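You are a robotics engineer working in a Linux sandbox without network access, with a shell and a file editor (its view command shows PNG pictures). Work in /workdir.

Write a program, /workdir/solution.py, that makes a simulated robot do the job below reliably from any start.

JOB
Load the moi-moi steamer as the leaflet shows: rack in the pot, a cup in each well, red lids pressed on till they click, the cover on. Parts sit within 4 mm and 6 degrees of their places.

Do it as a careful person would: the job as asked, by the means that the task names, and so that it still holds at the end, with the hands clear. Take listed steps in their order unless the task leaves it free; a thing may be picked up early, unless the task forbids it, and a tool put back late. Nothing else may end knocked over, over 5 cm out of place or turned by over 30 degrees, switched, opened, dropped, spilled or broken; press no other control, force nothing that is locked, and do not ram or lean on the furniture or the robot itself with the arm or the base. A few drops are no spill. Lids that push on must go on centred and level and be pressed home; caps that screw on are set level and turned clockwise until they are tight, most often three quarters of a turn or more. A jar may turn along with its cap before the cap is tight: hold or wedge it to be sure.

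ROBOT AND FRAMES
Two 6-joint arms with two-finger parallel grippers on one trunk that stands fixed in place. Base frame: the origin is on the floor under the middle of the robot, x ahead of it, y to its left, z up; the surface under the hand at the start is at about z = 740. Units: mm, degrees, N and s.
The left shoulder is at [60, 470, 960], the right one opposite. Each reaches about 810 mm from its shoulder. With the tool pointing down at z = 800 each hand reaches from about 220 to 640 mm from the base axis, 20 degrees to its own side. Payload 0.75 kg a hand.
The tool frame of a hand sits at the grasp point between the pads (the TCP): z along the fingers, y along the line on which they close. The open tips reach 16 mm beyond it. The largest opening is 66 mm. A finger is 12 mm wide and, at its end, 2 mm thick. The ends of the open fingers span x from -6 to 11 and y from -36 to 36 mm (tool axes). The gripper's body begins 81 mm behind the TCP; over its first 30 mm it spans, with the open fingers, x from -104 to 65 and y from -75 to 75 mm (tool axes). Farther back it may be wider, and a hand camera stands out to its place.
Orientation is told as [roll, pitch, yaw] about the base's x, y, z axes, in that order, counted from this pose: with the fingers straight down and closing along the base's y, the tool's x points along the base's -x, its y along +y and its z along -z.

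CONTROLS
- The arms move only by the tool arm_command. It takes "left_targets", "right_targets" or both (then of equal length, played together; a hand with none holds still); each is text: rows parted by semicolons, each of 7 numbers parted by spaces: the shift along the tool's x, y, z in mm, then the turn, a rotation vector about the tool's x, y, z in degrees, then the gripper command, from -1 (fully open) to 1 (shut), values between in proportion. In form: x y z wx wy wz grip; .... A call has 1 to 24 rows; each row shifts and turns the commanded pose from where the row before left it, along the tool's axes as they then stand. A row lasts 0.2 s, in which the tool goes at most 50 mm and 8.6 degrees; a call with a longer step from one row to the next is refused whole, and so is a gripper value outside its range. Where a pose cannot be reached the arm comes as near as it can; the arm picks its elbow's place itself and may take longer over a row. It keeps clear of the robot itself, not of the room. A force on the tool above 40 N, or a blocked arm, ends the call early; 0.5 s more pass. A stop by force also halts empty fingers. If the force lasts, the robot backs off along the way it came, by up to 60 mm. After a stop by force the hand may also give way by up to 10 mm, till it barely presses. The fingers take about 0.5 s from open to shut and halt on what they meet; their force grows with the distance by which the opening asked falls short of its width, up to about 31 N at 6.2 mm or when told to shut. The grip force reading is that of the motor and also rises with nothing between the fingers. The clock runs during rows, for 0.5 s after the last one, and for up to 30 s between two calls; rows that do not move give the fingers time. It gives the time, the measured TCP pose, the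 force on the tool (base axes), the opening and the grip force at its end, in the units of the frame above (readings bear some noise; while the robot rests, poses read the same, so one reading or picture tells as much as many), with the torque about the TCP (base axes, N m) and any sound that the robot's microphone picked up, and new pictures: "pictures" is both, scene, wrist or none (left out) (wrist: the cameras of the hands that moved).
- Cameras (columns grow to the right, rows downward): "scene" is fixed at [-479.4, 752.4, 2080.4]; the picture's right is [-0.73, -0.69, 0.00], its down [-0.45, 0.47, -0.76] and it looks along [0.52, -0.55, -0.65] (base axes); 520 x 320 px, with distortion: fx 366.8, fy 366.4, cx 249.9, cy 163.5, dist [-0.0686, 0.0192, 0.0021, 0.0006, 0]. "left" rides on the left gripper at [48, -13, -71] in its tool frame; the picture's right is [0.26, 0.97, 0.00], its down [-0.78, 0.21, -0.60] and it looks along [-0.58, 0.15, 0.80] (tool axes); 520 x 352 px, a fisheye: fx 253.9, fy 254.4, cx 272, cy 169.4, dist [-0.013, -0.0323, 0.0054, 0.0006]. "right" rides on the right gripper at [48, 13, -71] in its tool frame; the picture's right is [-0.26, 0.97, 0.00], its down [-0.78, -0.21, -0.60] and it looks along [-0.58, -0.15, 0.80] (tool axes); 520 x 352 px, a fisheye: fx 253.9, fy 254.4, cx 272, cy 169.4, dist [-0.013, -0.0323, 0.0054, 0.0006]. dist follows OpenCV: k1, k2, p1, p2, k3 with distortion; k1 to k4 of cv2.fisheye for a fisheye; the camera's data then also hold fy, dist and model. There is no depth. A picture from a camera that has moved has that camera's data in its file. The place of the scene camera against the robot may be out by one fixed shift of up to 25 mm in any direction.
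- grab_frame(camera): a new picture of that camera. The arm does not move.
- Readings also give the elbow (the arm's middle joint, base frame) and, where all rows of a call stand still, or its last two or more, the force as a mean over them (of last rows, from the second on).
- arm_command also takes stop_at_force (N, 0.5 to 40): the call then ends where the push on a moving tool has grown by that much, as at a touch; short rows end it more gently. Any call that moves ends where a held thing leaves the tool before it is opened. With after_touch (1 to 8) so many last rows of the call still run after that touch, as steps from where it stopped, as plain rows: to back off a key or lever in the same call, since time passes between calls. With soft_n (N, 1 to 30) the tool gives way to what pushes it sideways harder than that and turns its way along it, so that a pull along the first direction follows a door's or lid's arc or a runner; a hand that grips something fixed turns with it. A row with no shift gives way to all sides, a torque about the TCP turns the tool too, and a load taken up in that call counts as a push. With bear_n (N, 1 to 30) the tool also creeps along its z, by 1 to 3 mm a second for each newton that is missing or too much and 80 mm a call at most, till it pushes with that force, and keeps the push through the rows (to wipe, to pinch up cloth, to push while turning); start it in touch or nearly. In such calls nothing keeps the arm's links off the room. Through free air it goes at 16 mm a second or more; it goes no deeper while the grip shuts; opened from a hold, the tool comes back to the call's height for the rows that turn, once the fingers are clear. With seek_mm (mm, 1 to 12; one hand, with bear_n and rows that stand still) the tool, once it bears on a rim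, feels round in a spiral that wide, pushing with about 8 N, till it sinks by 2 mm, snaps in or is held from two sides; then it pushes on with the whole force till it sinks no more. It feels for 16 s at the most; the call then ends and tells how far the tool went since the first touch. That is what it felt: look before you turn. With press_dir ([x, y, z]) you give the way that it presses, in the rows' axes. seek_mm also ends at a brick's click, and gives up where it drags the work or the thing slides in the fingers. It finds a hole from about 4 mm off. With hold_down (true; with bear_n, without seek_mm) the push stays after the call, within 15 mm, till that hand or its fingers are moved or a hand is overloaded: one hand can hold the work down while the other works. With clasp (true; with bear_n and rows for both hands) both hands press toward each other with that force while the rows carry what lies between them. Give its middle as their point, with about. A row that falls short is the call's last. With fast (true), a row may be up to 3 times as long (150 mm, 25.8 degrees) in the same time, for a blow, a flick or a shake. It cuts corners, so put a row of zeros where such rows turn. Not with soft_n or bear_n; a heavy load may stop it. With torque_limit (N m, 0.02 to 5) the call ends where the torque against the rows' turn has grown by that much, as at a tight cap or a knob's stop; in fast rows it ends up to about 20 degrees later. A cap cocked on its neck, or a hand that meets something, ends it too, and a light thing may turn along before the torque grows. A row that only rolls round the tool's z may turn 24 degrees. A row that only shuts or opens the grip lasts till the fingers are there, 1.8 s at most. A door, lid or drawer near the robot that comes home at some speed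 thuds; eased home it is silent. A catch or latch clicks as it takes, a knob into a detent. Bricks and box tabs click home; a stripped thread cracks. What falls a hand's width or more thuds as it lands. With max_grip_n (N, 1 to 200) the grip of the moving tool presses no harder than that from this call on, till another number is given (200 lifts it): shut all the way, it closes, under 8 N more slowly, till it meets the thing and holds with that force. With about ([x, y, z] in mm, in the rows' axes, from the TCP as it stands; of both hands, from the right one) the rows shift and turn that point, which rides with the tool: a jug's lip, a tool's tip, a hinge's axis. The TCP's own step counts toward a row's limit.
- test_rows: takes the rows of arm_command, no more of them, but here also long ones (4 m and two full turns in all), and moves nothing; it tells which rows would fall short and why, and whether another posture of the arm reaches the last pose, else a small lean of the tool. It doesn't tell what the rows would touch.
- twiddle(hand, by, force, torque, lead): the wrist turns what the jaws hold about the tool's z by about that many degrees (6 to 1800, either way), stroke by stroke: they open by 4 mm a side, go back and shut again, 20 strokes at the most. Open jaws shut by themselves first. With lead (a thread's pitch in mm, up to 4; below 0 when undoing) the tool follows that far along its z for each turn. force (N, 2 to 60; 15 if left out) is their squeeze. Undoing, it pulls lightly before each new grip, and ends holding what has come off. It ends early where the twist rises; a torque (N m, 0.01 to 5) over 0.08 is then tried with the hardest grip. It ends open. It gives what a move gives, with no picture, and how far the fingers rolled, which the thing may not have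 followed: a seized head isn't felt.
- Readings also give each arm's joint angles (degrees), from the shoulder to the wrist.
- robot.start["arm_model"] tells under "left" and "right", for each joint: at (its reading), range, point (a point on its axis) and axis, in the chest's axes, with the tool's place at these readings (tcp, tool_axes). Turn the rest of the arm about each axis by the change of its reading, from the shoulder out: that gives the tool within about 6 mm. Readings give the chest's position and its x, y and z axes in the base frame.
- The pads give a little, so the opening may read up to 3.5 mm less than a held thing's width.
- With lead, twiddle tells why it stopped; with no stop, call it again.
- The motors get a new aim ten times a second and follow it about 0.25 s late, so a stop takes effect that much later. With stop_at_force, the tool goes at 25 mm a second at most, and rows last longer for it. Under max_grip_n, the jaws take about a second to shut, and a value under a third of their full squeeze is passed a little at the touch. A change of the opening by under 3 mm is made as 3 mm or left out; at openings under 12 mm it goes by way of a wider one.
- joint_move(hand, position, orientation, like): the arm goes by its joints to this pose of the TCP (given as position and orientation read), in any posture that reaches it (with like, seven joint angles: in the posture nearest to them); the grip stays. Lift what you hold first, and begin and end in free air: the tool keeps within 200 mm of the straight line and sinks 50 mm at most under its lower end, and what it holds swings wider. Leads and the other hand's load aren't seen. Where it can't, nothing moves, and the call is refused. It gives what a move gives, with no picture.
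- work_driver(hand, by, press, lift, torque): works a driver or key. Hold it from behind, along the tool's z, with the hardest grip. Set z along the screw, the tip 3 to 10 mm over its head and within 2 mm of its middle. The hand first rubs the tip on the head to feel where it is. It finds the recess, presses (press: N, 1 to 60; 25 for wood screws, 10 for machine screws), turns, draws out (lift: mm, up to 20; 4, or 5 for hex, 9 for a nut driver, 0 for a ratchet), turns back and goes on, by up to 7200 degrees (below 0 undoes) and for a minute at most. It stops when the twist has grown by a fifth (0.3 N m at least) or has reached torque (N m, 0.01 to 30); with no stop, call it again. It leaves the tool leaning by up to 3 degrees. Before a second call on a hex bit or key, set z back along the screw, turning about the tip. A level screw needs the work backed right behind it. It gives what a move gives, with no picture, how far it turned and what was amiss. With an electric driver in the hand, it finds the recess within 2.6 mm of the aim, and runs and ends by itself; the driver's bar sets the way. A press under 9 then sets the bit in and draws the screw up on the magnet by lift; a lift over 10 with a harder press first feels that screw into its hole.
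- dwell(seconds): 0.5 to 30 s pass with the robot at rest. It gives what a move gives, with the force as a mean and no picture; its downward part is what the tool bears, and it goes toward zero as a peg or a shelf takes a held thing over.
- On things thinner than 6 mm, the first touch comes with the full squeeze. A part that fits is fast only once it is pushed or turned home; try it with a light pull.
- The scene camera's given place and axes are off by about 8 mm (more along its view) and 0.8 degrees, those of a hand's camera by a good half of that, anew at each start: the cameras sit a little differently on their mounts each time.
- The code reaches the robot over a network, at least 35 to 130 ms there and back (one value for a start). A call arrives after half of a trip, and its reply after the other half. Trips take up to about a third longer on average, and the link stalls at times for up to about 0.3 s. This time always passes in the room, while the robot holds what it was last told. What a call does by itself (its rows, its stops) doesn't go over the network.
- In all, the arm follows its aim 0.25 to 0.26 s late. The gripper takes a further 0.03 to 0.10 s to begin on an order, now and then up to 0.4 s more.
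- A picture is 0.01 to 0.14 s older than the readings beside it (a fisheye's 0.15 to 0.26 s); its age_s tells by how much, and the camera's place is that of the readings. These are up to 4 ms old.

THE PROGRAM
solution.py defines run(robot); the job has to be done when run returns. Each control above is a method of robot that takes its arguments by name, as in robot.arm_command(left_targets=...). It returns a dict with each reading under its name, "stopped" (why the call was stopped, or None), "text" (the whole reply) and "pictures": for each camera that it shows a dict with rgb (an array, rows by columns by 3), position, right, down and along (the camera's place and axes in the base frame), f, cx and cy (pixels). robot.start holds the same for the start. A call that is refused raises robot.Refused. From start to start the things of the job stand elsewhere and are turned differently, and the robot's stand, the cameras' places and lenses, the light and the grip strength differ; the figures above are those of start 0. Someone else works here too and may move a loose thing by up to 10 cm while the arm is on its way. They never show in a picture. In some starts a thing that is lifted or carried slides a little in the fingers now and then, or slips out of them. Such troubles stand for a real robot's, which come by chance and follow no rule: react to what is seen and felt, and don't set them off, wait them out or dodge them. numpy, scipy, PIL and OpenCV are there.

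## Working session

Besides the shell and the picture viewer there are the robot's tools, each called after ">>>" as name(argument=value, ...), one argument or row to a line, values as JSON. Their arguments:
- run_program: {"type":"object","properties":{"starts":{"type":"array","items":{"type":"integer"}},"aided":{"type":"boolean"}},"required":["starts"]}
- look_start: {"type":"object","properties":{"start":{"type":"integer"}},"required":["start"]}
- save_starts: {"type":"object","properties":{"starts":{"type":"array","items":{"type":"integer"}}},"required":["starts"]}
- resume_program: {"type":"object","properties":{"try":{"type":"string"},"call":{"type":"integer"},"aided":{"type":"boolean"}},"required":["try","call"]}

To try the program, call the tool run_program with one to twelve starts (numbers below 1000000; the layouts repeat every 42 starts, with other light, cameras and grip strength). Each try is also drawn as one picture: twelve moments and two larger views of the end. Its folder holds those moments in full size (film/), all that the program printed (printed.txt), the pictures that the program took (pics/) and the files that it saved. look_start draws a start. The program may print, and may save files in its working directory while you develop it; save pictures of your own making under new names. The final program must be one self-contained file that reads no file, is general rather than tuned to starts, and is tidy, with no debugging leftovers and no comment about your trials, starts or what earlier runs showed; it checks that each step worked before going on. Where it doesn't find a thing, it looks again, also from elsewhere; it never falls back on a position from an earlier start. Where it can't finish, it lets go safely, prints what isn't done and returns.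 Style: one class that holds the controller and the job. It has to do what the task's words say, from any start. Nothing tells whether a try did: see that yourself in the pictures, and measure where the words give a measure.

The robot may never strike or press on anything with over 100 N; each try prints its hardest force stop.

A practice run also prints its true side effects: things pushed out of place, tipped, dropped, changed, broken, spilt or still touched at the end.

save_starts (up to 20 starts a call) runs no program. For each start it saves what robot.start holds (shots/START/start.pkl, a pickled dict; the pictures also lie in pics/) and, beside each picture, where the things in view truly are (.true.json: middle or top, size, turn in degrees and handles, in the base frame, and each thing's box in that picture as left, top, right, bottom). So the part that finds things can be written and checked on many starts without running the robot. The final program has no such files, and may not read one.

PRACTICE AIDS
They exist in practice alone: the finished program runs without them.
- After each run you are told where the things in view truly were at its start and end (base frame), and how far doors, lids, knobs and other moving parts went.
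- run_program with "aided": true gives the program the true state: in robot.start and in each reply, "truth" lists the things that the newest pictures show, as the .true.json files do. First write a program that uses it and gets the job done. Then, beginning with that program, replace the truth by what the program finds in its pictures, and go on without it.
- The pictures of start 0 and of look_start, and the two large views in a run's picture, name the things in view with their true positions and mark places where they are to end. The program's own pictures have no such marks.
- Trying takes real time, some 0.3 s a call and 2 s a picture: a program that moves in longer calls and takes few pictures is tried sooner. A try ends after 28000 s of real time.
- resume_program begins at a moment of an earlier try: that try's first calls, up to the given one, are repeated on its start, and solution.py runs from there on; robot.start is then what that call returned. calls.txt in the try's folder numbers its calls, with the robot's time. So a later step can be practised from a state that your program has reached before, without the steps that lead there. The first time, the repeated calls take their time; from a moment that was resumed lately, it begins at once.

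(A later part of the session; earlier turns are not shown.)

```bash
cd /workdir && bash tools/final.sh; wc -l /tmp/final.py; sed -n 1,330p /tmp/final.py
```

```text
unused def run
unused def __init__
1624 lines
1623 /tmp/final.py
"""Load the moi-moi steamer: rack into the pot, a cup into each well, lids pressed on, cover on.

Units are mm, degrees and N. Every part is round, so the hand cameras find it by fitting its
outline. The same fits calibrate the arms, whose readings are a few degrees off. The pot is
first drawn to where both hands reach into it.
"""
from collections import Counter
from contextlib import suppress
from functools import partial
from itertools import combinations, product
from types import SimpleNamespace as Record

import cv2
import numpy as np
from scipy import ndimage
from scipy.spatial import ConvexHull, cKDTree
from scipy.spatial.transform import Rotation

HANDS = ("left", "right")
SIDE = {"left": 1.0, "right": -1.0}
JOINTS = [0, 1, 3, 4, 5, 6]
AHEAD, UP = np.array([1.0, 0.0, 0.0]), np.array([0.0, 0.0, 1.0])
UPRIGHT, TOOL_DOWN = np.eye(3), np.diag([-1.0, 1.0, -1.0])
TABLE_Z = 740.0
TABLE_COLOUR = np.array([0.74, 1.0, 1.24])   # red, green and blue of its top, without a colour cast
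STAND_X = 180.0   # the front of the robot's stand; a lid can slide under it
WIDEST = 66.0
STRETCH = 597.0   # farthest that a wrist is taken from its shoulder
LIMIT_MARGIN = np.array([6.0, 1.0, 6.0, 8.0, 8.0, 7.0])

# A part's origin is the middle of its main circle, `level` above its foot. `circles` are (radius,
# height from the origin) and make up the outline that the camera sees. `solids` are (inner radius,
# outer radius, top) and fill the room that it takes. It is held `hold` above its foot, where it is
# `width` wide, `bite` up the fingers.
PARTS = {
    "lid": Record(count=5, level=12.0, radius=28.0, circles=[(27.9, 0.0), (27.9, -12.0)],
                  solids=[(0, 28, 12)], hold=8.0, width=56.0, bite=4.0),
    "cup": Record(count=5, level=50.0, radius=27.0, circles=[(23.4, 0.0), (23.5, -9.0)],
                  solids=[(0, 27, 50)], hold=40.0, width=54.0, bite=7.0),
    "fallen cup": Record(count=0, level=26.7, radius=27.0, solids=[(0, 44, 54)], hold=26.7, width=54.0, bite=7.0),
    "rack": Record(count=1, level=16.0, radius=102.0, circles=[(101.8, 1.0), (101.8, -1.0)],
                   solids=[(0, 102, 29), (0, 10, 84)], hold=76.0, width=18.6, bite=7.0),
    "cover": Record(count=1, level=10.0, radius=115.0, circles=[(114.8, 0.0), (114.8, -2.0)],
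                    solids=[(0, 115, 14), (0, 80, 27), (0, 15, 41)], hold=34.0, width=30.0, bite=6.0),
    "pot": Record(count=1, level=100.0, radius=112.0, circles=[(112.0, 0.0)], solids=[(106, 112, 100)]),
}
# A fallen cup has its origin in the middle of its bead, and its mouth toward its x axis.
CUP_PROFILE, FALLEN_TILT = [(20.3, -40.0), (27.0, -1.0), (27.0, 1.5), (25.0, 10.0)], 80.5
WELL_ORBIT, WELL_RADIUS, WELL_DEPTH = 64.0, 24.2, 13.0
HOLE_RINGS = [(20.0, 8), (32.0, 12), (46.0, 18), (60.0, 24), (74.0, 30), (88.0, 36)]
HOLES = np.array([[r * np.cos(2 * np.pi * k / n), r * np.sin(2 * np.pi * k / n), 0.0]
                  for r, n in HOLE_RINGS for k in range(n)])

STATION = np.array([325.0, 0.0, TABLE_Z])   # both hands reach all wells of a pot that stands here
# Where the rack and the cover sit against the pot, a cup against the rack and a lid against its cup.
SEAT = {"rack": -79.2 * UP, "cover": 2.0 * UP, "cup": 49.3 * UP, "lid": 4.0 * UP}
# Bearing of a well from the pot's handles, as the leaflet shows it. This well is the most awkward
# to reach, so it is filled first.
FIRST_WELL = 234.0
LEANS = (0, 8, 15, 22, 28, 33, 38, 43)
ALL_YAWS = np.arange(-180.0, 180.0, 10.0)
MOST_STEPS, MOST_SETBACKS = 60, 9

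# Poses (x, y, z, yaw, lean) from which the left hand surveys the table; the right one mirrors them.
SURVEY = [(270, 380, 1060, 0, -8), (450, 400, 1040, 0, -5), (590, 430, 1000, 0, 10), (450, 420, 1000, -80, 0),
          (430, 130, 1030, -20, -8), (420, 200, 980, 100, 0), (290, 130, 1050, -20, -10)]
SURVEY_SHIFTS = [(0, 0, 0, 0, 0), (35, -35, 0, 20, 0), (20, 35, 0, -20, 0)]

CELL = 4.0
GRID = np.mgrid[0:1000:CELL, -900:900:CELL, 0:1].reshape(3, 250, 450).transpose(1, 2, 0)

# Corners of the blocks that a finger fills, from its inner face, in the tool's axes.
FINGER_BLOCKS = [
    np.array([[8, 0, 16], [8, 1.5, 16], [-2, 0, 16], [23, 5, -60], [23, 36, -60], [-30, 8, -60]], float),
    np.array([[19, 24, -36], [24, 39, -48], [24, 41, -62], [24, 5, -62], [0, 41, -62], [-35, 20, -80]], float),
]
# Points on the underside of the gripper's body and of its camera.
HAND_HULL = np.vstack([np.mgrid[-104:66:13, -75:76:15, -81:-80].reshape(3, -1).T,
                       np.mgrid[30:73:7, -35:36:10, -60:-59].reshape(3, -1).T])

# Spread of each arm's unknowns: joint offsets, sag under gravity, camera shift, camera turn.
ARM_SPREAD = np.array([1.2, 0.8, 1.0, 3.0, 3.0, 3.0] + [0.001, 0.7, 0.7, 1.0, 1.0, 0.001]
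                      + [0.5] * 3 + [0.2] * 3)

# How far friction leaves each joint behind its command, and by how much it lags either way.
FRICTION = np.array([0.3, 0.7, 0.42, 0.1, 0.15, 0.25])
STEADY_LAG = np.array([0.0, -0.45, 0.2, 0.2, -0.25, 0.0])
COMPLIANCE = np.array([0.6, 0.24, 0.24, 1.0, 1.0, 0.0])   # degrees per N m
EASED = np.array([0.25, 0.7, 0.93, 1.0])


class Setback(Exception):
    """A step did not work out."""


class Part(Record):
    """A record that is told apart from others by identity."""

    __eq__, __hash__ = object.__eq__, object.__hash__


def turn(axis, degrees):
    """Rotation about the x (0), y (1) or z (2) axis."""
    c, s = np.cos(np.radians(degrees)), np.sin(np.radians(degrees))
    i, j = (axis + 1) % 3, (axis + 2) % 3
    m = np.eye(3)
    m[i, i], m[i, j], m[j, i], m[j, j] = c, -s, s, c
    return m


def spin(vector):
    """Rotation matrix of a rotation vector in degrees."""
    return cv2.Rodrigues(np.radians(np.asarray(vector, float)))[0]


def angle_of(matrix):
    """Rotation vector, in degrees, of a rotation matrix."""
    return Rotation.from_matrix(matrix).as_rotvec(degrees=True)


def aim(yaw, lean):
    """Tool axes with the fingers leaning by `lean` toward the bearing `yaw`, where the camera looks."""
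    return turn(2, yaw) @ turn(1, -lean) @ TOOL_DOWN


def wrap(degrees, period=360.0):
    return (degrees + period / 2) % period - period / 2


def bearing(vector):
    return np.degrees(np.arctan2(vector[1], vector[0]))


def radial(degrees):
    """Level unit vectors at these bearings."""
    a = np.radians(degrees)
    return np.stack([np.cos(a), np.sin(a), np.zeros_like(a)], -1)


def apart(a, b):
    """Level distance."""
    return float(np.hypot(a[0] - b[0], a[1] - b[1]))


def off_line(points, a, b):
    """Level distance of points from the line between a and b."""
    way, rest = (b - a)[:2], (points - a)[..., :2]
    along = np.clip(rest @ way / (way @ way + 1e-9), 0, 1)
    return np.linalg.norm(rest - along[..., None] * way, axis=-1)


def tilt_of(axes):
    return float(np.degrees(np.arccos(np.clip(axes[2, 2], -1, 1))))


def sample(image, uv):
    return ndimage.map_coordinates(image, [uv[..., 1], uv[..., 0]], order=1, mode="constant")


class Steamer:
    """Controller and job."""

    def __init__(self, robot):
        self.robot, self.reply = robot, robot.start
        self.arms = [self.make_arm(hand) for hand in HANDS]
        for arm in self.arms:
            arm.command = self.read_joints(arm)
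        self.parts, self.shots, self.tries = [], [], []
        self.sweeps, self.clicks, self.closed = 0, 0, set()
        self.rack_turn, self.rack_slack = None, 2.5
        self.table = np.zeros(GRID.shape[:2], bool)

    # ------------------------------------------------------------------ kinematics

    def make_arm(self, hand):
        model = self.reply["arm_model"][hand]
        points = np.array(model["point"], float)
        upper, fore = points[3] - points[1], points[5] - points[3]
        return Part(
            hand=hand, side=SIDE[hand], shoulder=points[1] + self.reply["chest position"],
            upper=np.linalg.norm(upper), fore=np.linalg.norm(fore),
            tool=np.linalg.norm(model["tcp"] - points[5]),
            crook=model["at"][3] - np.degrees(np.arccos(
                upper @ fore / np.linalg.norm(upper) / np.linalg.norm(fore))),
            limits=np.array(model["range"], float)[JOINTS],
            gains=self.white_balance(self.reply["pictures"][hand]),
            mount=np.zeros(6), mounted=False, errors=np.zeros(len(ARM_SPREAD)),
            sense=np.zeros(6), opening=WIDEST, load=None, parked=False)

    @staticmethod
    def chain(arm, q):
        """Tool pose at joint angles q, with each joint's axis and a point on it."""
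        base = turn(2, -arm.side * q[0])
        elbow = arm.shoulder + arm.upper * (base @ turn(1, q[1] + arm.crook))[:, 2]
        fore = base @ turn(1, q[1] + q[2])
        wrist = elbow + arm.fore * fore[:, 2]
        rolled = fore @ turn(2, -arm.side * q[3])
        axes = rolled @ turn(1, q[4]) @ turn(2, -arm.side * q[5])
        return Record(
            p=wrist + arm.tool * axes[:, 2], R=axes,
            points=np.array([arm.shoulder, arm.shoulder, elbow, wrist, wrist, wrist]),
            axes=np.array([-arm.side * UP, base[:, 1], base[:, 1], -arm.side * fore[:, 2],
                           rolled[:, 1], -arm.side * axes[:, 2]]))

    @staticmethod
    def jacobian(links, point):
        """Shift of a point on the tool (mm) and turn of the tool (degrees) per joint degree."""
        return np.vstack([np.radians(np.cross(links.axes, point - links.points)).T, links.axes.T])

    @staticmethod
    def inverse(arm, p, R):
        """Joint angles for a tool pose; the arm is stretched toward one that is too far."""
        w = p - arm.tool * R[:, 2] - arm.shoulder
        c = np.clip((w @ w - arm.upper ** 2 - arm.fore ** 2) / (2 * arm.upper * arm.fore), -1, 1)
        bend = np.arccos(c)
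        rise = np.degrees(np.arctan2(np.hypot(w[0], w[1]), w[2])
                          - np.arctan2(arm.fore * np.sin(bend), arm.upper + arm.fore * c))
        m = (turn(2, bearing(w)) @ turn(1, rise + np.degrees(bend))).T @ R
        return np.array([-arm.side * bearing(w), rise - arm.crook, np.degrees(bend) + arm.crook,
                         -arm.side * bearing(m[:, 2]), tilt_of(m),
                         -arm.side * bearing([-m[2, 0], m[2, 1]])])

    def read_joints(self, arm):
        """Joint readings, made finer with the reading of the tool's pose."""
        q = np.array(self.reply[arm.hand + "_joint angles"], float)[JOINTS]
        R = Rotation.from_euler("xyz", self.reply[arm.hand + "_orientation"],
                                degrees=True).as_matrix() @ TOOL_DOWN
        links = self.chain(arm, q)
        gap = np.r_[self.reply[arm.hand + "_position"] - links.p, angle_of(R @ links.R.T)]
        weights = np.array([0.4, 0.4, 0.4, 1.0, 1.0, 1.0])
        J = self.jacobian(links, links.p) * weights[:, None]
        return q + np.linalg.solve(J.T @ J + np.eye(6), J.T @ (gap * weights))

    def gravity(self, arm, q):
        """Gravity's torque on each joint, as a share of its largest."""
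        links = self.chain(arm, q)
        levers = np.cross(links.points[3] + 90 * links.R[:, 2] - links.points, -UP)
        return (levers * links.axes).sum(1) / [600, 600, 300, 90, 90, 90]

    def true_joints(self, arm, q):
        return q + arm.errors[:6] + arm.errors[6:12] * self.gravity(arm, q)

    def camera_pose(self, arm, q):
        """Calibrated tool pose, camera place and camera axes at the joint readings q."""
        links = self.chain(arm, self.true_joints(arm, q))
        place, axes = self.camera_mount(arm, arm.mount + arm.errors[12:])
        return links, links.p + links.R @ place, links.R @ axes

    @staticmethod
    def camera_mount(arm, error):
        axes = turn(2, -90 - 14.84 * arm.side) @ turn(0, 36.62) @ turn(2, 180)
        return np.array([48.0, -12.8 * arm.side, -70.5]) + error[:3], spin(error[3:]) @ axes

    # ------------------------------------------------------------------ pictures

    @staticmethod
    def project(view, points):
        """Pixels of points given in the camera's axes."""
        r = np.hypot(points[..., 0], points[..., 1]) + 1e-9
        t = np.minimum(np.arctan2(r, points[..., 2]), 1.4)
        d = t * np.polyval(view.lens, t * t)
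        return points[..., :2] * (d / r)[..., None] * view.focal + view.centre

    def pixels(self, view, points):
        return self.project(view, (points - view.eye) @ view.axes)

    @staticmethod
    def on_level(view, uv, z):
        """Where the rays through these pixels meet the height z."""
        x = (uv - view.centre) / view.focal
        d = np.hypot(x[..., 0], x[..., 1]) + 1e-9
        t = d
        for _ in range(10):
            t = d / np.polyval(view.lens, t * t)
        rays = np.concatenate([x * (np.sin(t) / d)[..., None], np.cos(t)[..., None]], -1) @ view.axes.T
        return view.eye + rays * ((z - view.eye[2]) / np.minimum(rays[..., 2], -1e-3))[..., None]

    @staticmethod
    def white_balance(picture):
        """Gains that undo a camera's colour cast, from a picture that the blue table largely fills."""
        pixels = cv2.GaussianBlur(np.asarray(picture["rgb"], np.float32), (0, 0), 1.5).reshape(-1, 3)
        cool = (pixels[:, 2] - pixels[:, 0]) / (pixels[:, 2] + pixels[:, 0] + 60)
        table = np.median(pixels[cool > np.percentile(cool, 90) - 0.05], axis=0)
        return TABLE_COLOUR * table[1] / table

    def make_view(self, arm, picture):
        """A hand camera's picture with its pose and its colour classes."""
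        rgb = np.array(picture["rgb"], np.float32)
        for channel, gain in enumerate(arm.gains):
            knee = 215 / max(gain, 1.0)   # above it the gain fades, so that clipped white stays white
            rgb[..., channel] = np.interp(rgb[..., channel], [0, knee, 255], [0, knee * gain, 255])
        view = Record(arm=arm, q=self.read_joints(arm), width=self.reply[arm.hand + "_grip_width"],
                      rgb=rgb, grey=rgb.mean(2), warmth=rgb[..., 0] - rgb[..., 2], specks=None,
                      orange=2 * np.maximum(rgb[..., 0] - rgb[..., 1], 0),
                      focal=np.array([picture["f"], picture["fy"]]),
                      centre=np.array([picture["cx"], picture["cy"]]),
                      lens=np.r_[np.asarray(picture["dist"])[3::-1], 1.0])
        view.shot = Record(arm=arm, q=view.q, sightings=[])
        self.update_pose(view)
        r, g, b = cv2.split(cv2.GaussianBlur(rgb, (0, 0), 0.8))
        cool = (b - r) / (b + r + 20)
        hue = (g - b) / np.maximum(r - b, 1)
        glare = (r > 245) & (r > g + 15) & (hue < 0.45)
        view.colour = {"table": cool > 0.125,
                       "lid": (cool < -0.1) & (hue < 0.25) & (r > 50) | glare,
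                       "cup": (cool < -0.15) & (hue >= 0.25) & (hue < 0.85) & (r > 60)}
        view.clear = self.clear_of_fingers(view)
        return view

    def clear_of_fingers(self, view):
        """Mask of the pixels that show neither the fingers nor the dark round the lens."""
        rows, cols = view.grey.shape
        u, v = np.meshgrid(np.arange(cols), np.arange(rows))
        mask = (np.hypot(u - view.centre[0], v - view.centre[1]) < 0.98 * view.focal[0]).astype(np.uint8)
        place, axes = self.camera_mount(view.arm, view.arm.mount)
        for side, corners in product((-1, 1), FINGER_BLOCKS):
            for a, b, c in combinations((corners + [0, view.width / 2, 0]) * [1, side, 1], 3):
                face = np.vstack([np.linspace(a, b, 6), np.linspace(b, c, 6), np.linspace(c, a, 6)])
                cv2.fillPoly(mask, [np.round(self.project(view, (face - place) @ axes)).astype(np.int32)], 0)
        return cv2.erode(mask, np.ones((7, 7), np.uint8), borderValue=0)

    @staticmethod
    def find_edges(image, uv, normals, reach):
        """Along each normal, the offset and the size of the steepest fall in the image."""
        steps = np.arange(-reach - 2, reach + 2.01, 0.5)
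        along = normals[:, ::-1] * [-1, 1]
        line = uv[:, None] + steps[None, :, None] * normals[:, None]
        profile = sum(sample(image, line + k * along[:, None]) for k in (-1, 0, 1)) / 3
        fall = -2 * ndimage.gaussian_filter1d(profile, 1.6, axis=1, order=1, mode="nearest")[:, 3:-3]
        i = np.clip(fall.argmax(1), 1, fall.shape[1] - 2)
```

```bash
cd /workdir && sed -n 330,720p /tmp/final.py
```

```text
        i = np.clip(fall.argmax(1), 1, fall.shape[1] - 2)
        a, b, c = (fall[np.arange(len(uv)), i + k] for k in (-1, 0, 1))
        shift = 0.25 * (a - c) / np.minimum(a - 2 * b + c, -1e-9)
        return steps[3:-3][i] + np.clip(shift, -0.5, 0.5), b * ((b >= a) & (b >= c))

    def calibrate_mount(self, view):
        """Find how the camera sits on the hand from the outline of the open fingers."""
        points, tangents = [], []
        for side in (-1, 1):
            near, far = np.array([8.0, 1.44, 16.2]), np.array([-1.85, -0.12, 16.0])
            back, inner = np.array([0.197, 0.442, -1.0]), np.array([-0.369, 0.104, -1.0])
            tip = np.array([near[0], far[1], far[2]])
            for start, way, steps, sense in ((near, back, np.linspace(3, 28, 12), -1),
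                                             (tip, far - tip, np.linspace(0.2, 0.8, 6), 1),
                                             (far, inner, np.linspace(3, 45, 14), 1)):
                points += [(start + s * way + [0, view.width / 2, 0]) * [1, side, 1] for s in steps]
                tangents += [side * sense * way / np.linalg.norm(way) * [1, side, 1]] * len(steps)
        points, tangents = np.array(points), np.array(tangents)

        def seen(error, at=points):
            place, axes = self.camera_mount(view.arm, error)
            return self.project(view, (at - place) @ axes)

        def normals(error):
            d = seen(error, points + 0.1 * tangents) - seen(error)
            return d[:, ::-1] * [1, -1] / np.linalg.norm(d, axis=1)[:, None]

        light = view.rgb[..., 2] / np.median(view.rgb[..., 2][view.clear > 0])
        soft, inward = cv2.GaussianBlur(light, (0, 0), 1.5), normals(np.zeros(6))
        grid = np.mgrid[-16:17, -16:17, -18:19:2].reshape(3, -1).T
        uv = seen(np.zeros(6), points - grid[:, None])
        score = np.clip(sample(soft, uv - 3 * inward) - sample(soft, uv + 3 * inward), -0.5, 0.5)
        error = np.r_[grid[score.mean(1).argmax()], np.zeros(3)]
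        spread = np.array([4.0, 4.0, 4.0, 0.25, 0.25, 0.25])
        for reach in (6, 4, 2, 2):
            uv, n = seen(error), normals(error)
            offset, size = self.find_edges(light, uv, n, reach)
            J = np.array([((seen(error + 1e-3 * e) - uv) * n).sum(1) / 1e-3 for e in np.eye(6)]).T
            w = (size > 0.05) / (1 + (offset * 4 / reach) ** 2) / 0.5 ** 2
            error = error + np.linalg.solve(J.T @ (w[:, None] * J) + np.diag(spread ** -2),
                                            J.T @ (w * offset) - error / spread ** 2)
        if np.mean((size > 0.05) & (np.abs(offset) < 0.7)) > 0.7:
            view.arm.mount, view.arm.mounted = error, True

    # ------------------------------------------------------------------ fitting parts

    @staticmethod
    def outline(kind, eye, count=72):
        """Points and outward directions of a part's outline as seen from `eye` (part's axes).

        A cup shows as its batter, bounded by the rim; the other parts by their silhouettes.
        """
        radii, heights = np.array(PARTS[kind].circles).T
        out = radial(np.arange(count) * 360.0 / count)
        scale = eye[2] / np.maximum(eye[2] - heights, 1.0)
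        centres = np.outer(1 - scale, eye * [1, 1, 0])
        support = out @ centres.T + radii * scale
        i = support.argmin(1) if kind == "cup" else support.argmax(1)
        keep = np.ones(count, bool)
        if kind == "cup":
            flat = centres[i] + out * (radii * scale)[i, None]
            keep = np.linalg.norm(flat - centres[1 - i], axis=1) < (radii * scale)[1 - i] - 0.4
            keep |= np.linalg.norm(centres[1]) < 1.5
        return (out * radii[i, None] + np.outer(heights[i], UP))[keep], out[keep]

    @staticmethod
    def fallen_outline(eye, count=72):
        """The same for a cup on its side."""
        wall = np.vstack([r * radial(ALL_YAWS) + h * UP for r, h in CUP_PROFILE]) @ turn(1, FALLEN_TILT).T
        flat = ((wall - eye) / np.maximum(eye[2] - wall[:, 2:], 1.0))[:, :2]
        corners = ConvexHull(flat).vertices
        corners = np.r_[corners, corners[0]]
        sides = np.diff(flat[corners], axis=0)
        ends = np.r_[0.0, np.cumsum(np.linalg.norm(sides, axis=1))]
        along = ends[-1] * (np.arange(count) + 0.5) / count
        points = np.stack([np.interp(along, ends, column) for column in wall[corners].T], 1)
        return points, radial(bearing(sides[np.searchsorted(ends, along) - 1].T) - 90)

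    def match_outline(self, view, kind, p, R, reach):
        """Pair a part's outline with edges: part points, edge pixels, normals, share in view."""
        eye = (view.eye - p) @ R
        points, out = self.fallen_outline(eye) if kind == "fallen cup" else self.outline(kind, eye)
        uv = self.pixels(view, p + points @ R.T)
        d = self.pixels(view, p + (points + 0.1 * np.cross(UP, out)) @ R.T) - uv
        normals = d[:, ::-1] * [-1, 1] / (np.linalg.norm(d, axis=1)[:, None] + 1e-12)
        # Squaring makes the batter's edge stand out from the paler wall's in a wide search.
        image = view.warmth if kind != "cup" else view.orange if reach < 4 else view.orange ** 2 / 100
        offset, size = self.find_edges(image, uv, normals, reach)
        edge = uv + offset[:, None] * normals
        inner, outer = edge - 3 * normals, edge + 3 * normals
        shown = (sample(view.clear, inner) > 0) & (sample(view.clear, outer) > 0)

        def coloured(name, at):
            return sample(view.colour[name].view(np.uint8), at) > 0

        if kind in ("lid", "cup"):
            # A sheen can make the batter look as red as a lid.
            good = (coloured(kind, inner) | coloured("lid", inner)) & ~coloured("lid", outer) & (size > 6)
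        else:
            good = coloured("table", outer) & ~coloured("table", edge - 2 * normals) & (size > 3)
        good &= shown
        return points[good], edge[good], normals[good], len(points)

    @staticmethod
    def find_specks(view):
        """Middles of small dark spots: the rack's holes are among them."""
        if view.specks is None:
            shade = np.log(view.grey + 10)
            soft = cv2.GaussianBlur(shade, (0, 0), 1.5)
            dip = cv2.GaussianBlur(shade, (0, 0), 3.0) - soft
            xx, yy, xy = (cv2.Sobel(soft, -1, i, j) for i, j in ((2, 0), (0, 2), (1, 1)))
            y, x = np.nonzero((dip == cv2.dilate(dip, np.ones((5, 5)))) & (dip > 0.04)
                              & (xx * yy - xy * xy > 0.15 * (xx + yy) ** 2)
                              & (view.clear > 0) & ~view.colour["table"])
            shifts = [(a - b) / (2 * np.minimum(a - 2 * dip[y, x] + b, -1e-9))
                      for a, b in ((dip[y, x - 1], dip[y, x + 1]), (dip[y - 1, x], dip[y + 1, x]))]
            view.specks = np.vstack([np.stack([x + shifts[0], y + shifts[1]], 1), [[-99.0, -99.0]]])
        return view.specks

    def match_holes(self, view, p, R, reach):
        """Pair the rack's holes with dark specks, as two measurements for each."""
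        specks = self.find_specks(view)
        gap, j = cKDTree(specks).query(self.pixels(view, p + HOLES @ R.T))
        good = gap < reach
        return (np.repeat(HOLES[good], 2, 0), np.repeat(specks[j[good]], 2, 0),
                np.tile(np.eye(2), (good.sum(), 1)), 2 * len(HOLES))

    def fit(self, view, kind, p0, R0, spread, reaches, holes=False):
        """Refine a part's pose on a picture. `spread` is the doubt about p0, R0 in its own axes.

        In the result, `share` is how much of the part matched and `agree` how many of the edges
        found lie on it; `terms` and `gaps` hold what the picture alone says about the pose.
        """
        p, R = p0.copy(), R0.copy()
        prior = 1 / np.r_[spread, 0.2]
        swell = 0.0
        for reach in reaches:
            points, found, normals, total = (self.match_holes(view, p, R, reach) if holes
                                             else self.match_outline(view, kind, p, R, reach))
            if len(points) < 8:
                return None
            for _ in range(3):
                world = p + points @ R.T
                uv = self.pixels(view, world)
                gap = ((uv - found) * normals).sum(1) + swell
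                pull = np.stack([((self.pixels(view, world + 0.01 * e) - uv) * normals).sum(1) / 0.01
                                 for e in R.T], 1)
                J = np.c_[pull, np.radians(np.cross(points, pull)), np.full(len(gap), float(not holes))]
                w = 1 / (1 + (gap / max(0.5, reach / 4)) ** 2) ** 2 / 0.6 ** 2
                off = np.r_[(p - p0) @ R, angle_of(R0.T @ R), swell]
                normal, slope = J.T @ (w[:, None] * J), J.T @ (w * gap)
                step = -np.linalg.solve(normal + np.diag(prior ** 2), slope + off * prior ** 2)
                p, R, swell = p + R @ step[:3], R @ spin(step[3:6]), swell + step[6]
        near = np.abs(gap) < 1.0
        slope = slope + normal @ step + np.r_[np.zeros(6), swell * prior[6] ** 2]
        normal = normal + np.diag([0, 0, 0, 0, 0, 1e-3, prior[6] ** 2])
        spare = normal[:5, 5:] @ np.linalg.inv(normal[5:, 5:])
        values, vectors = np.linalg.eigh(normal[:5, :5] - spare @ normal[5:, :5])
        root = np.sqrt(np.maximum(values, 1e-9))
        return Record(kind=kind, p=p, R=R, share=near.sum() / total, agree=near.mean(),
                      terms=root[:, None] * vectors.T,
                      gaps=vectors.T @ (slope[:5] - spare @ slope[5:]) / root)

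    def spot_small(self, view, kind, z):
        """Rough places of the lids or cups that show, taking their tops to be at height z."""
        mask = cv2.morphologyEx(view.colour[kind].astype(np.uint8) & view.clear, cv2.MORPH_OPEN,
                                np.ones((3, 3), np.uint8))
        places = []
        for contour in cv2.findContours(mask, cv2.RETR_EXTERNAL, cv2.CHAIN_APPROX_NONE)[0]:
            if len(contour) < 20:
                continue
            flat = self.on_level(view, contour[:, 0].astype(float), z - 5)[:, :2]
            middle, radius = cv2.minEnclosingCircle(flat.astype(np.float32))
            near = apart(middle, view.eye) < 2.2 * (view.eye[2] - z) + 60
            if near and 0.55 < radius / PARTS[kind].circles[0][0] < 1.7:
                places.append(np.array([middle[0], middle[1], z]))
        return places

    def from_above(self, view, mask, z):
        """A mask of the picture, laid onto the table's grid at height z."""
        uv = self.pixels(view, GRID + z * UP).astype(np.float32)
        return cv2.remap((mask & (view.clear > 0)).astype(np.float32), uv, None, cv2.INTER_LINEAR)

    def spot_large(self, views, kind):
        """Score, on the table's grid, of a circle of this part's size against the table."""
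        z, radius = TABLE_Z + PARTS[kind].level, PARTS[kind].radius
        score = np.zeros(GRID.shape[:2], np.float32)
        for view in views:
            near = np.linalg.norm(GRID[..., :2] - view.eye[:2], axis=2) < 2.0 * (view.eye[2] - z) + 50
            table, other = (self.from_above(view, mask, z) * near
                            for mask in (view.colour["table"], ~view.colour["table"]))
            for out in radial(np.arange(0.0, 360.0, 7.5))[:, :2]:
                inner, outer = (-np.round(out * (radius + d) / CELL).astype(int) for d in (-6, 6))
                score += np.roll(other, inner, (0, 1)) * np.roll(table, outer, (0, 1)) / 48
        return cv2.GaussianBlur(score, (0, 0), 1.0)

    def lock_holes(self, view, p, shift, yaws):
        """The rack's pose from its holes, within `shift` of p and near one of these turns."""
        specks = self.on_level(view, self.find_specks(view), p[2])[:, :2] - p[:2]
        specks = specks[np.linalg.norm(specks, axis=1) < 95 + shift]
        if len(specks) < 8:
            return None
        trials = []
        for yaw in yaws:
            votes = (specks[:, None] - (HOLES @ turn(2, yaw).T)[None, :, :2]).reshape(-1, 2)
            tally = np.histogram2d(*votes.T, bins=2 * shift, range=[[-shift, shift]] * 2)[0]
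            tally = ndimage.gaussian_filter(tally, 1.0, mode="constant")
            best = np.unravel_index(tally.argmax(), tally.shape)
            trials.append((tally[best], yaw, np.r_[np.array(best) - shift + 0.5, 0.0]))
        fits = [self.fit(view, "rack", p + step, turn(2, yaw), [5, 5, 2, 1, 1, 3], (2.5, 2, 1.5, 1.2), True)
                for _, yaw, step in sorted(trials, key=lambda t: -t[0])[:4]]
        return max((f for f in fits if f), key=lambda f: f.share, default=None)

    # ------------------------------------------------------------------ calibration

    @staticmethod
    def new_part(kind, place, seat=None, yaw=None, well=None):
        """A part at rest. It is also a landmark, so a part that has moved gets a new record."""
        z = seat.z + SEAT[kind][2] if seat else TABLE_Z + PARTS[kind].level
        return Part(kind=kind, p=np.array([place[0], place[1], z]), z=z, seat=seat, yaw=yaw, well=well,
                    placed=bool(seat))

    @staticmethod
    def add_sighting(view, part, fit):
        """Keep what a fit says about the part's pose against the camera."""
        ray = (fit.p - view.eye) @ fit.R
        floor = np.diag([0.3, 0.3, 0.3, 0.3, 0.3]) ** 2
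        floor[:3, :3] += np.outer(ray, ray) * 0.004 ** 2 + np.eye(3) * (ray @ ray) * 0.001 ** 2
        scale = np.linalg.inv(np.linalg.cholesky(np.eye(5) + fit.terms @ floor @ fit.terms.T))
        view.shot.sightings.append(Record(
            part=part, p=(fit.p - view.eye) @ view.axes, R=view.axes.T @ fit.R,
            terms=scale @ fit.terms, gaps=scale @ fit.gaps))

    @staticmethod
    def mismatch(sighting, eye, axes):
        """The sighted pose, and how far the upright landmark is from it, in standard errors."""
        p, R = eye + axes @ sighting.p, axes @ sighting.R
        off = np.r_[(sighting.part.p - p) @ R, np.degrees([-R[2, 1], R[2, 0]])]
        return p, R, sighting.terms @ off + sighting.gaps

    def calibrate(self, rounds=2):
        """Solve for both arms' errors and the landmarks' places from all sightings so far."""
        marks = list({s.part for shot in self.shots for s in shot.sightings})
        n = len(ARM_SPREAD)
        column = {part: 2 * n + 3 * i for i, part in enumerate(marks)}
        prior = np.concatenate([ARM_SPREAD, ARM_SPREAD]
                               + [[300.0, 300.0, 1.0 if part.seat else 0.2] for part in marks]) ** -2
        for _ in range(rounds):
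            normal = np.diag(prior)
            slope = prior * np.concatenate([arm.errors for arm in self.arms]
                                           + [[0.0, 0.0, part.p[2] - part.z] for part in marks])
            for shot in self.shots:
                tool, eye, axes = self.camera_pose(shot.arm, shot.q)
                joints = self.jacobian(tool, eye)
                motion = np.c_[joints, joints * self.gravity(shot.arm, shot.q), np.kron(np.eye(2), tool.R)]
                for s in shot.sightings:
                    p, R, gap = self.mismatch(s, eye, axes)
                    shift = motion[:3] + np.radians(np.cross(motion[3:].T, p - eye)).T
                    J = np.c_[-s.terms @ np.vstack([R.T @ shift, (R.T @ motion[3:])[:2]]),
                              s.terms[:, :3] @ R.T]
                    at = np.r_[np.arange(n) + n * self.arms.index(shot.arm), column[s.part] + np.arange(3)]
                    w = 1 / (1 + gap @ gap / 9)
                    normal[np.ix_(at, at)] += w * J.T @ J
                    slope[at] += w * J.T @ gap
            step = -np.linalg.solve(normal, slope)
            for i, arm in enumerate(self.arms):
                arm.errors = arm.errors + step[n * i:n * i + n]
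            for part in marks:
                part.p = part.p + step[column[part]:column[part] + 3]

    def update_pose(self, view):
        view.tool, view.eye, view.axes = self.camera_pose(view.arm, view.q)

    def as_seen(self, view, point, marks):
        """A point of the map, shifted as these landmarks are in the picture; None if none shows."""
        rows, gaps = [np.diag([1 / 5.0, 1 / 5.0, 1 / 1.5] + [1 / 0.3] * 3)], [np.zeros(6)]
        for s in view.shot.sightings:
            if s.part in marks:
                p, R, gap = self.mismatch(s, view.eye, view.axes)
                shift = np.c_[np.eye(3), np.radians(np.cross(np.eye(3), p - point)).T]
                weight = 1 / (1 + apart(p, point) / 40)
                rows.append(weight * s.terms @ np.vstack([R.T @ shift, np.c_[np.zeros((2, 3)), R.T[:2]]]))
                gaps.append(weight * gap)
        if len(rows) == 1:
            return None
        return point - np.linalg.lstsq(np.vstack(rows), np.concatenate(gaps), rcond=None)[0][:3]

    # ------------------------------------------------------------------ motion

    def tool_pose(self, arm):
        return self.chain(arm, self.true_joints(arm, self.read_joints(arm)))

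    def joints_for(self, arm, p, R):
        """The joint readings at which the tool truly has this pose."""
        q = self.inverse(arm, p, R)
        return 2 * q - self.true_joints(arm, q)

    def reaches(self, arm, p, R, spare=0.0):
        """Whether the arm can take this pose, and rise from it, with a bent wrist and `spare` mm left."""
        wrist = p - arm.tool * R[:, 2] - arm.shoulder
        if np.linalg.norm(wrist) > STRETCH - spare or np.hypot(*wrist[:2]) < 170:
            return False
        q = self.joints_for(arm, p, R)
        bend = q[4] * np.sin(np.radians(max(abs(q[3]), 90.0)))
        return bend > 13 and np.all((q > arm.limits[:, 0] + LIMIT_MARGIN) & (q < arm.limits[:, 1] - LIMIT_MARGIN))

    @staticmethod
    def within_reach(arm, p, R):
        """The place, drawn toward the shoulder as far as the arm's length demands."""
        wrist = p - arm.tool * R[:, 2] - arm.shoulder
        excess = np.hypot(*wrist[:2]) - np.sqrt(max(STRETCH ** 2 - wrist[2] ** 2, 0.0))
        return p - max(excess, 0.0) * radial(bearing(wrist))

    def route(self, arm, start, goal, step):
        """Joint angles along a way that swings round the shoulder and keeps a load upright."""
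        a, b = self.chain(arm, start), self.chain(arm, goal)
        swing = arm.side * (goal[5] - start[5] - goal[0] + start[0])
        swing += wrap(bearing(b.R[:, 1]) - bearing(a.R[:, 1]) - swing)
        rest = angle_of(a.R.T @ turn(2, -swing) @ b.R)
        ends = [np.array([bearing(w), np.hypot(*w[:2]), w[2]])
                for w in (a.points[3] - arm.shoulder, b.points[3] - arm.shoulder)]
        rows = int(np.ceil(max(np.linalg.norm(b.p - a.p) / step, np.hypot(swing, np.linalg.norm(rest)) / 7.5, 1e-3)))
        paces = np.r_[0.5, np.ones(rows - 1), 0.5] if rows > 1 else np.ones(1)
        path = []
        for t in np.cumsum(paces)[:-1] / paces.sum():
            heading, radius, height = ends[0] + t * (ends[1] - ends[0])
            R = turn(2, t * swing) @ a.R @ spin(t * rest)
            path.append(self.inverse(arm, arm.shoulder + radius * radial(heading) + height * UP
                                     + arm.tool * R[:, 2], R))
        return path + [goal]

    def rows_for(self, arm, path):
        """Rows, as text, that take the command through these joint angles."""
        poses = [self.chain(arm, q) for q in [arm.command] + path]
        grip = 1 - 2 * arm.opening / WIDEST
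        return ";".join(" ".join(f"{x:.4f}" for x in (*(b.p - a.p) @ a.R, *angle_of(a.R.T @ b.R), grip))
                        for a, b in zip(poses, poses[1:]))

    def send(self, arm, path, still=2, picture=False, **options):
        """Play commanded joint angles as rows. Returns why the arm stopped early, or None."""
        steps = [arm.command]
        for q in path:
            a, b = self.chain(arm, steps[-1]), self.chain(arm, q)
            pieces = max(np.linalg.norm(b.p - a.p) / 46, np.linalg.norm(angle_of(a.R.T @ b.R)) / 8.2)
            steps += list(np.linspace(steps[-1], q, int(pieces) + 2)[1:])
        steps = steps[1:] + steps[-1:] * still
        while steps:
            rows, steps = steps[:24], steps[24:]
            shown = {"pictures": "wrist"} if picture and not steps else {}
            self.reply = self.robot.arm_command(**{arm.hand + "_targets": self.rows_for(arm, rows)},
                                                **shown, **options)
            arm.command = rows[-1]
            self.clicks += any(sound in str(self.reply.get("heard")) for sound in ("snap", "click"))
            stopped = self.reply["stopped"] or ("out of reach" if "out of reach" in self.reply["text"] else None)
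            if stopped:
                arm.command = self.read_joints(arm)
                if "left the tool" in stopped:
                    arm.load = None
                    raise Setback("a part slipped from the fingers")
                return stopped
        return None

    def spares_body(self, arm, p, R):
        """Whether the hand stays clear of the robot's own body on its way down to this pose."""
        if p[0] > 300:
            return True
        self.make_way(arm)
        low, high = (self.joints_for(arm, self.within_reach(arm, p + [-5, 0, z], R), R) for z in (-6, 100))
        path = self.route(arm, arm.command, high, 100.0)[::-3][::-1] + [low]
        return "body" not in self.robot.test_rows(**{arm.hand + "_targets": self.rows_for(arm, path)})["text"]

    def move(self, arm, p, R, step=36.0, **options):
        """Move the tool to a true pose. Each joint's command leads by what its friction holds back."""
        goal = self.joints_for(arm, self.within_reach(arm, p, R), R)
        last = start = self.read_joints(arm)
        commands = []
        for q in self.route(arm, start, goal, step):
            turning = np.abs(q - last) > 0.04
            arm.sense, last = np.where(turning, np.sign(q - last), arm.sense), np.where(turning, q, last)
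            commands.append(q + STEADY_LAG + FRICTION * arm.sense)
            commands[-1][2] = max(commands[-1][2], arm.crook + 5)
        stopped = self.send(arm, commands, **options)
        if not stopped and options.get("still", 2):
            # Rows are steps, so the command is known only by where the arm comes to rest.
            arm.command = arm.command + self.read_joints(arm) - goal
        return stopped

    def place_of(self, arm, point):
        """Where a point, given in the tool's axes, is."""
        tool = self.tool_pose(arm)
        return tool.p + tool.R @ point
```

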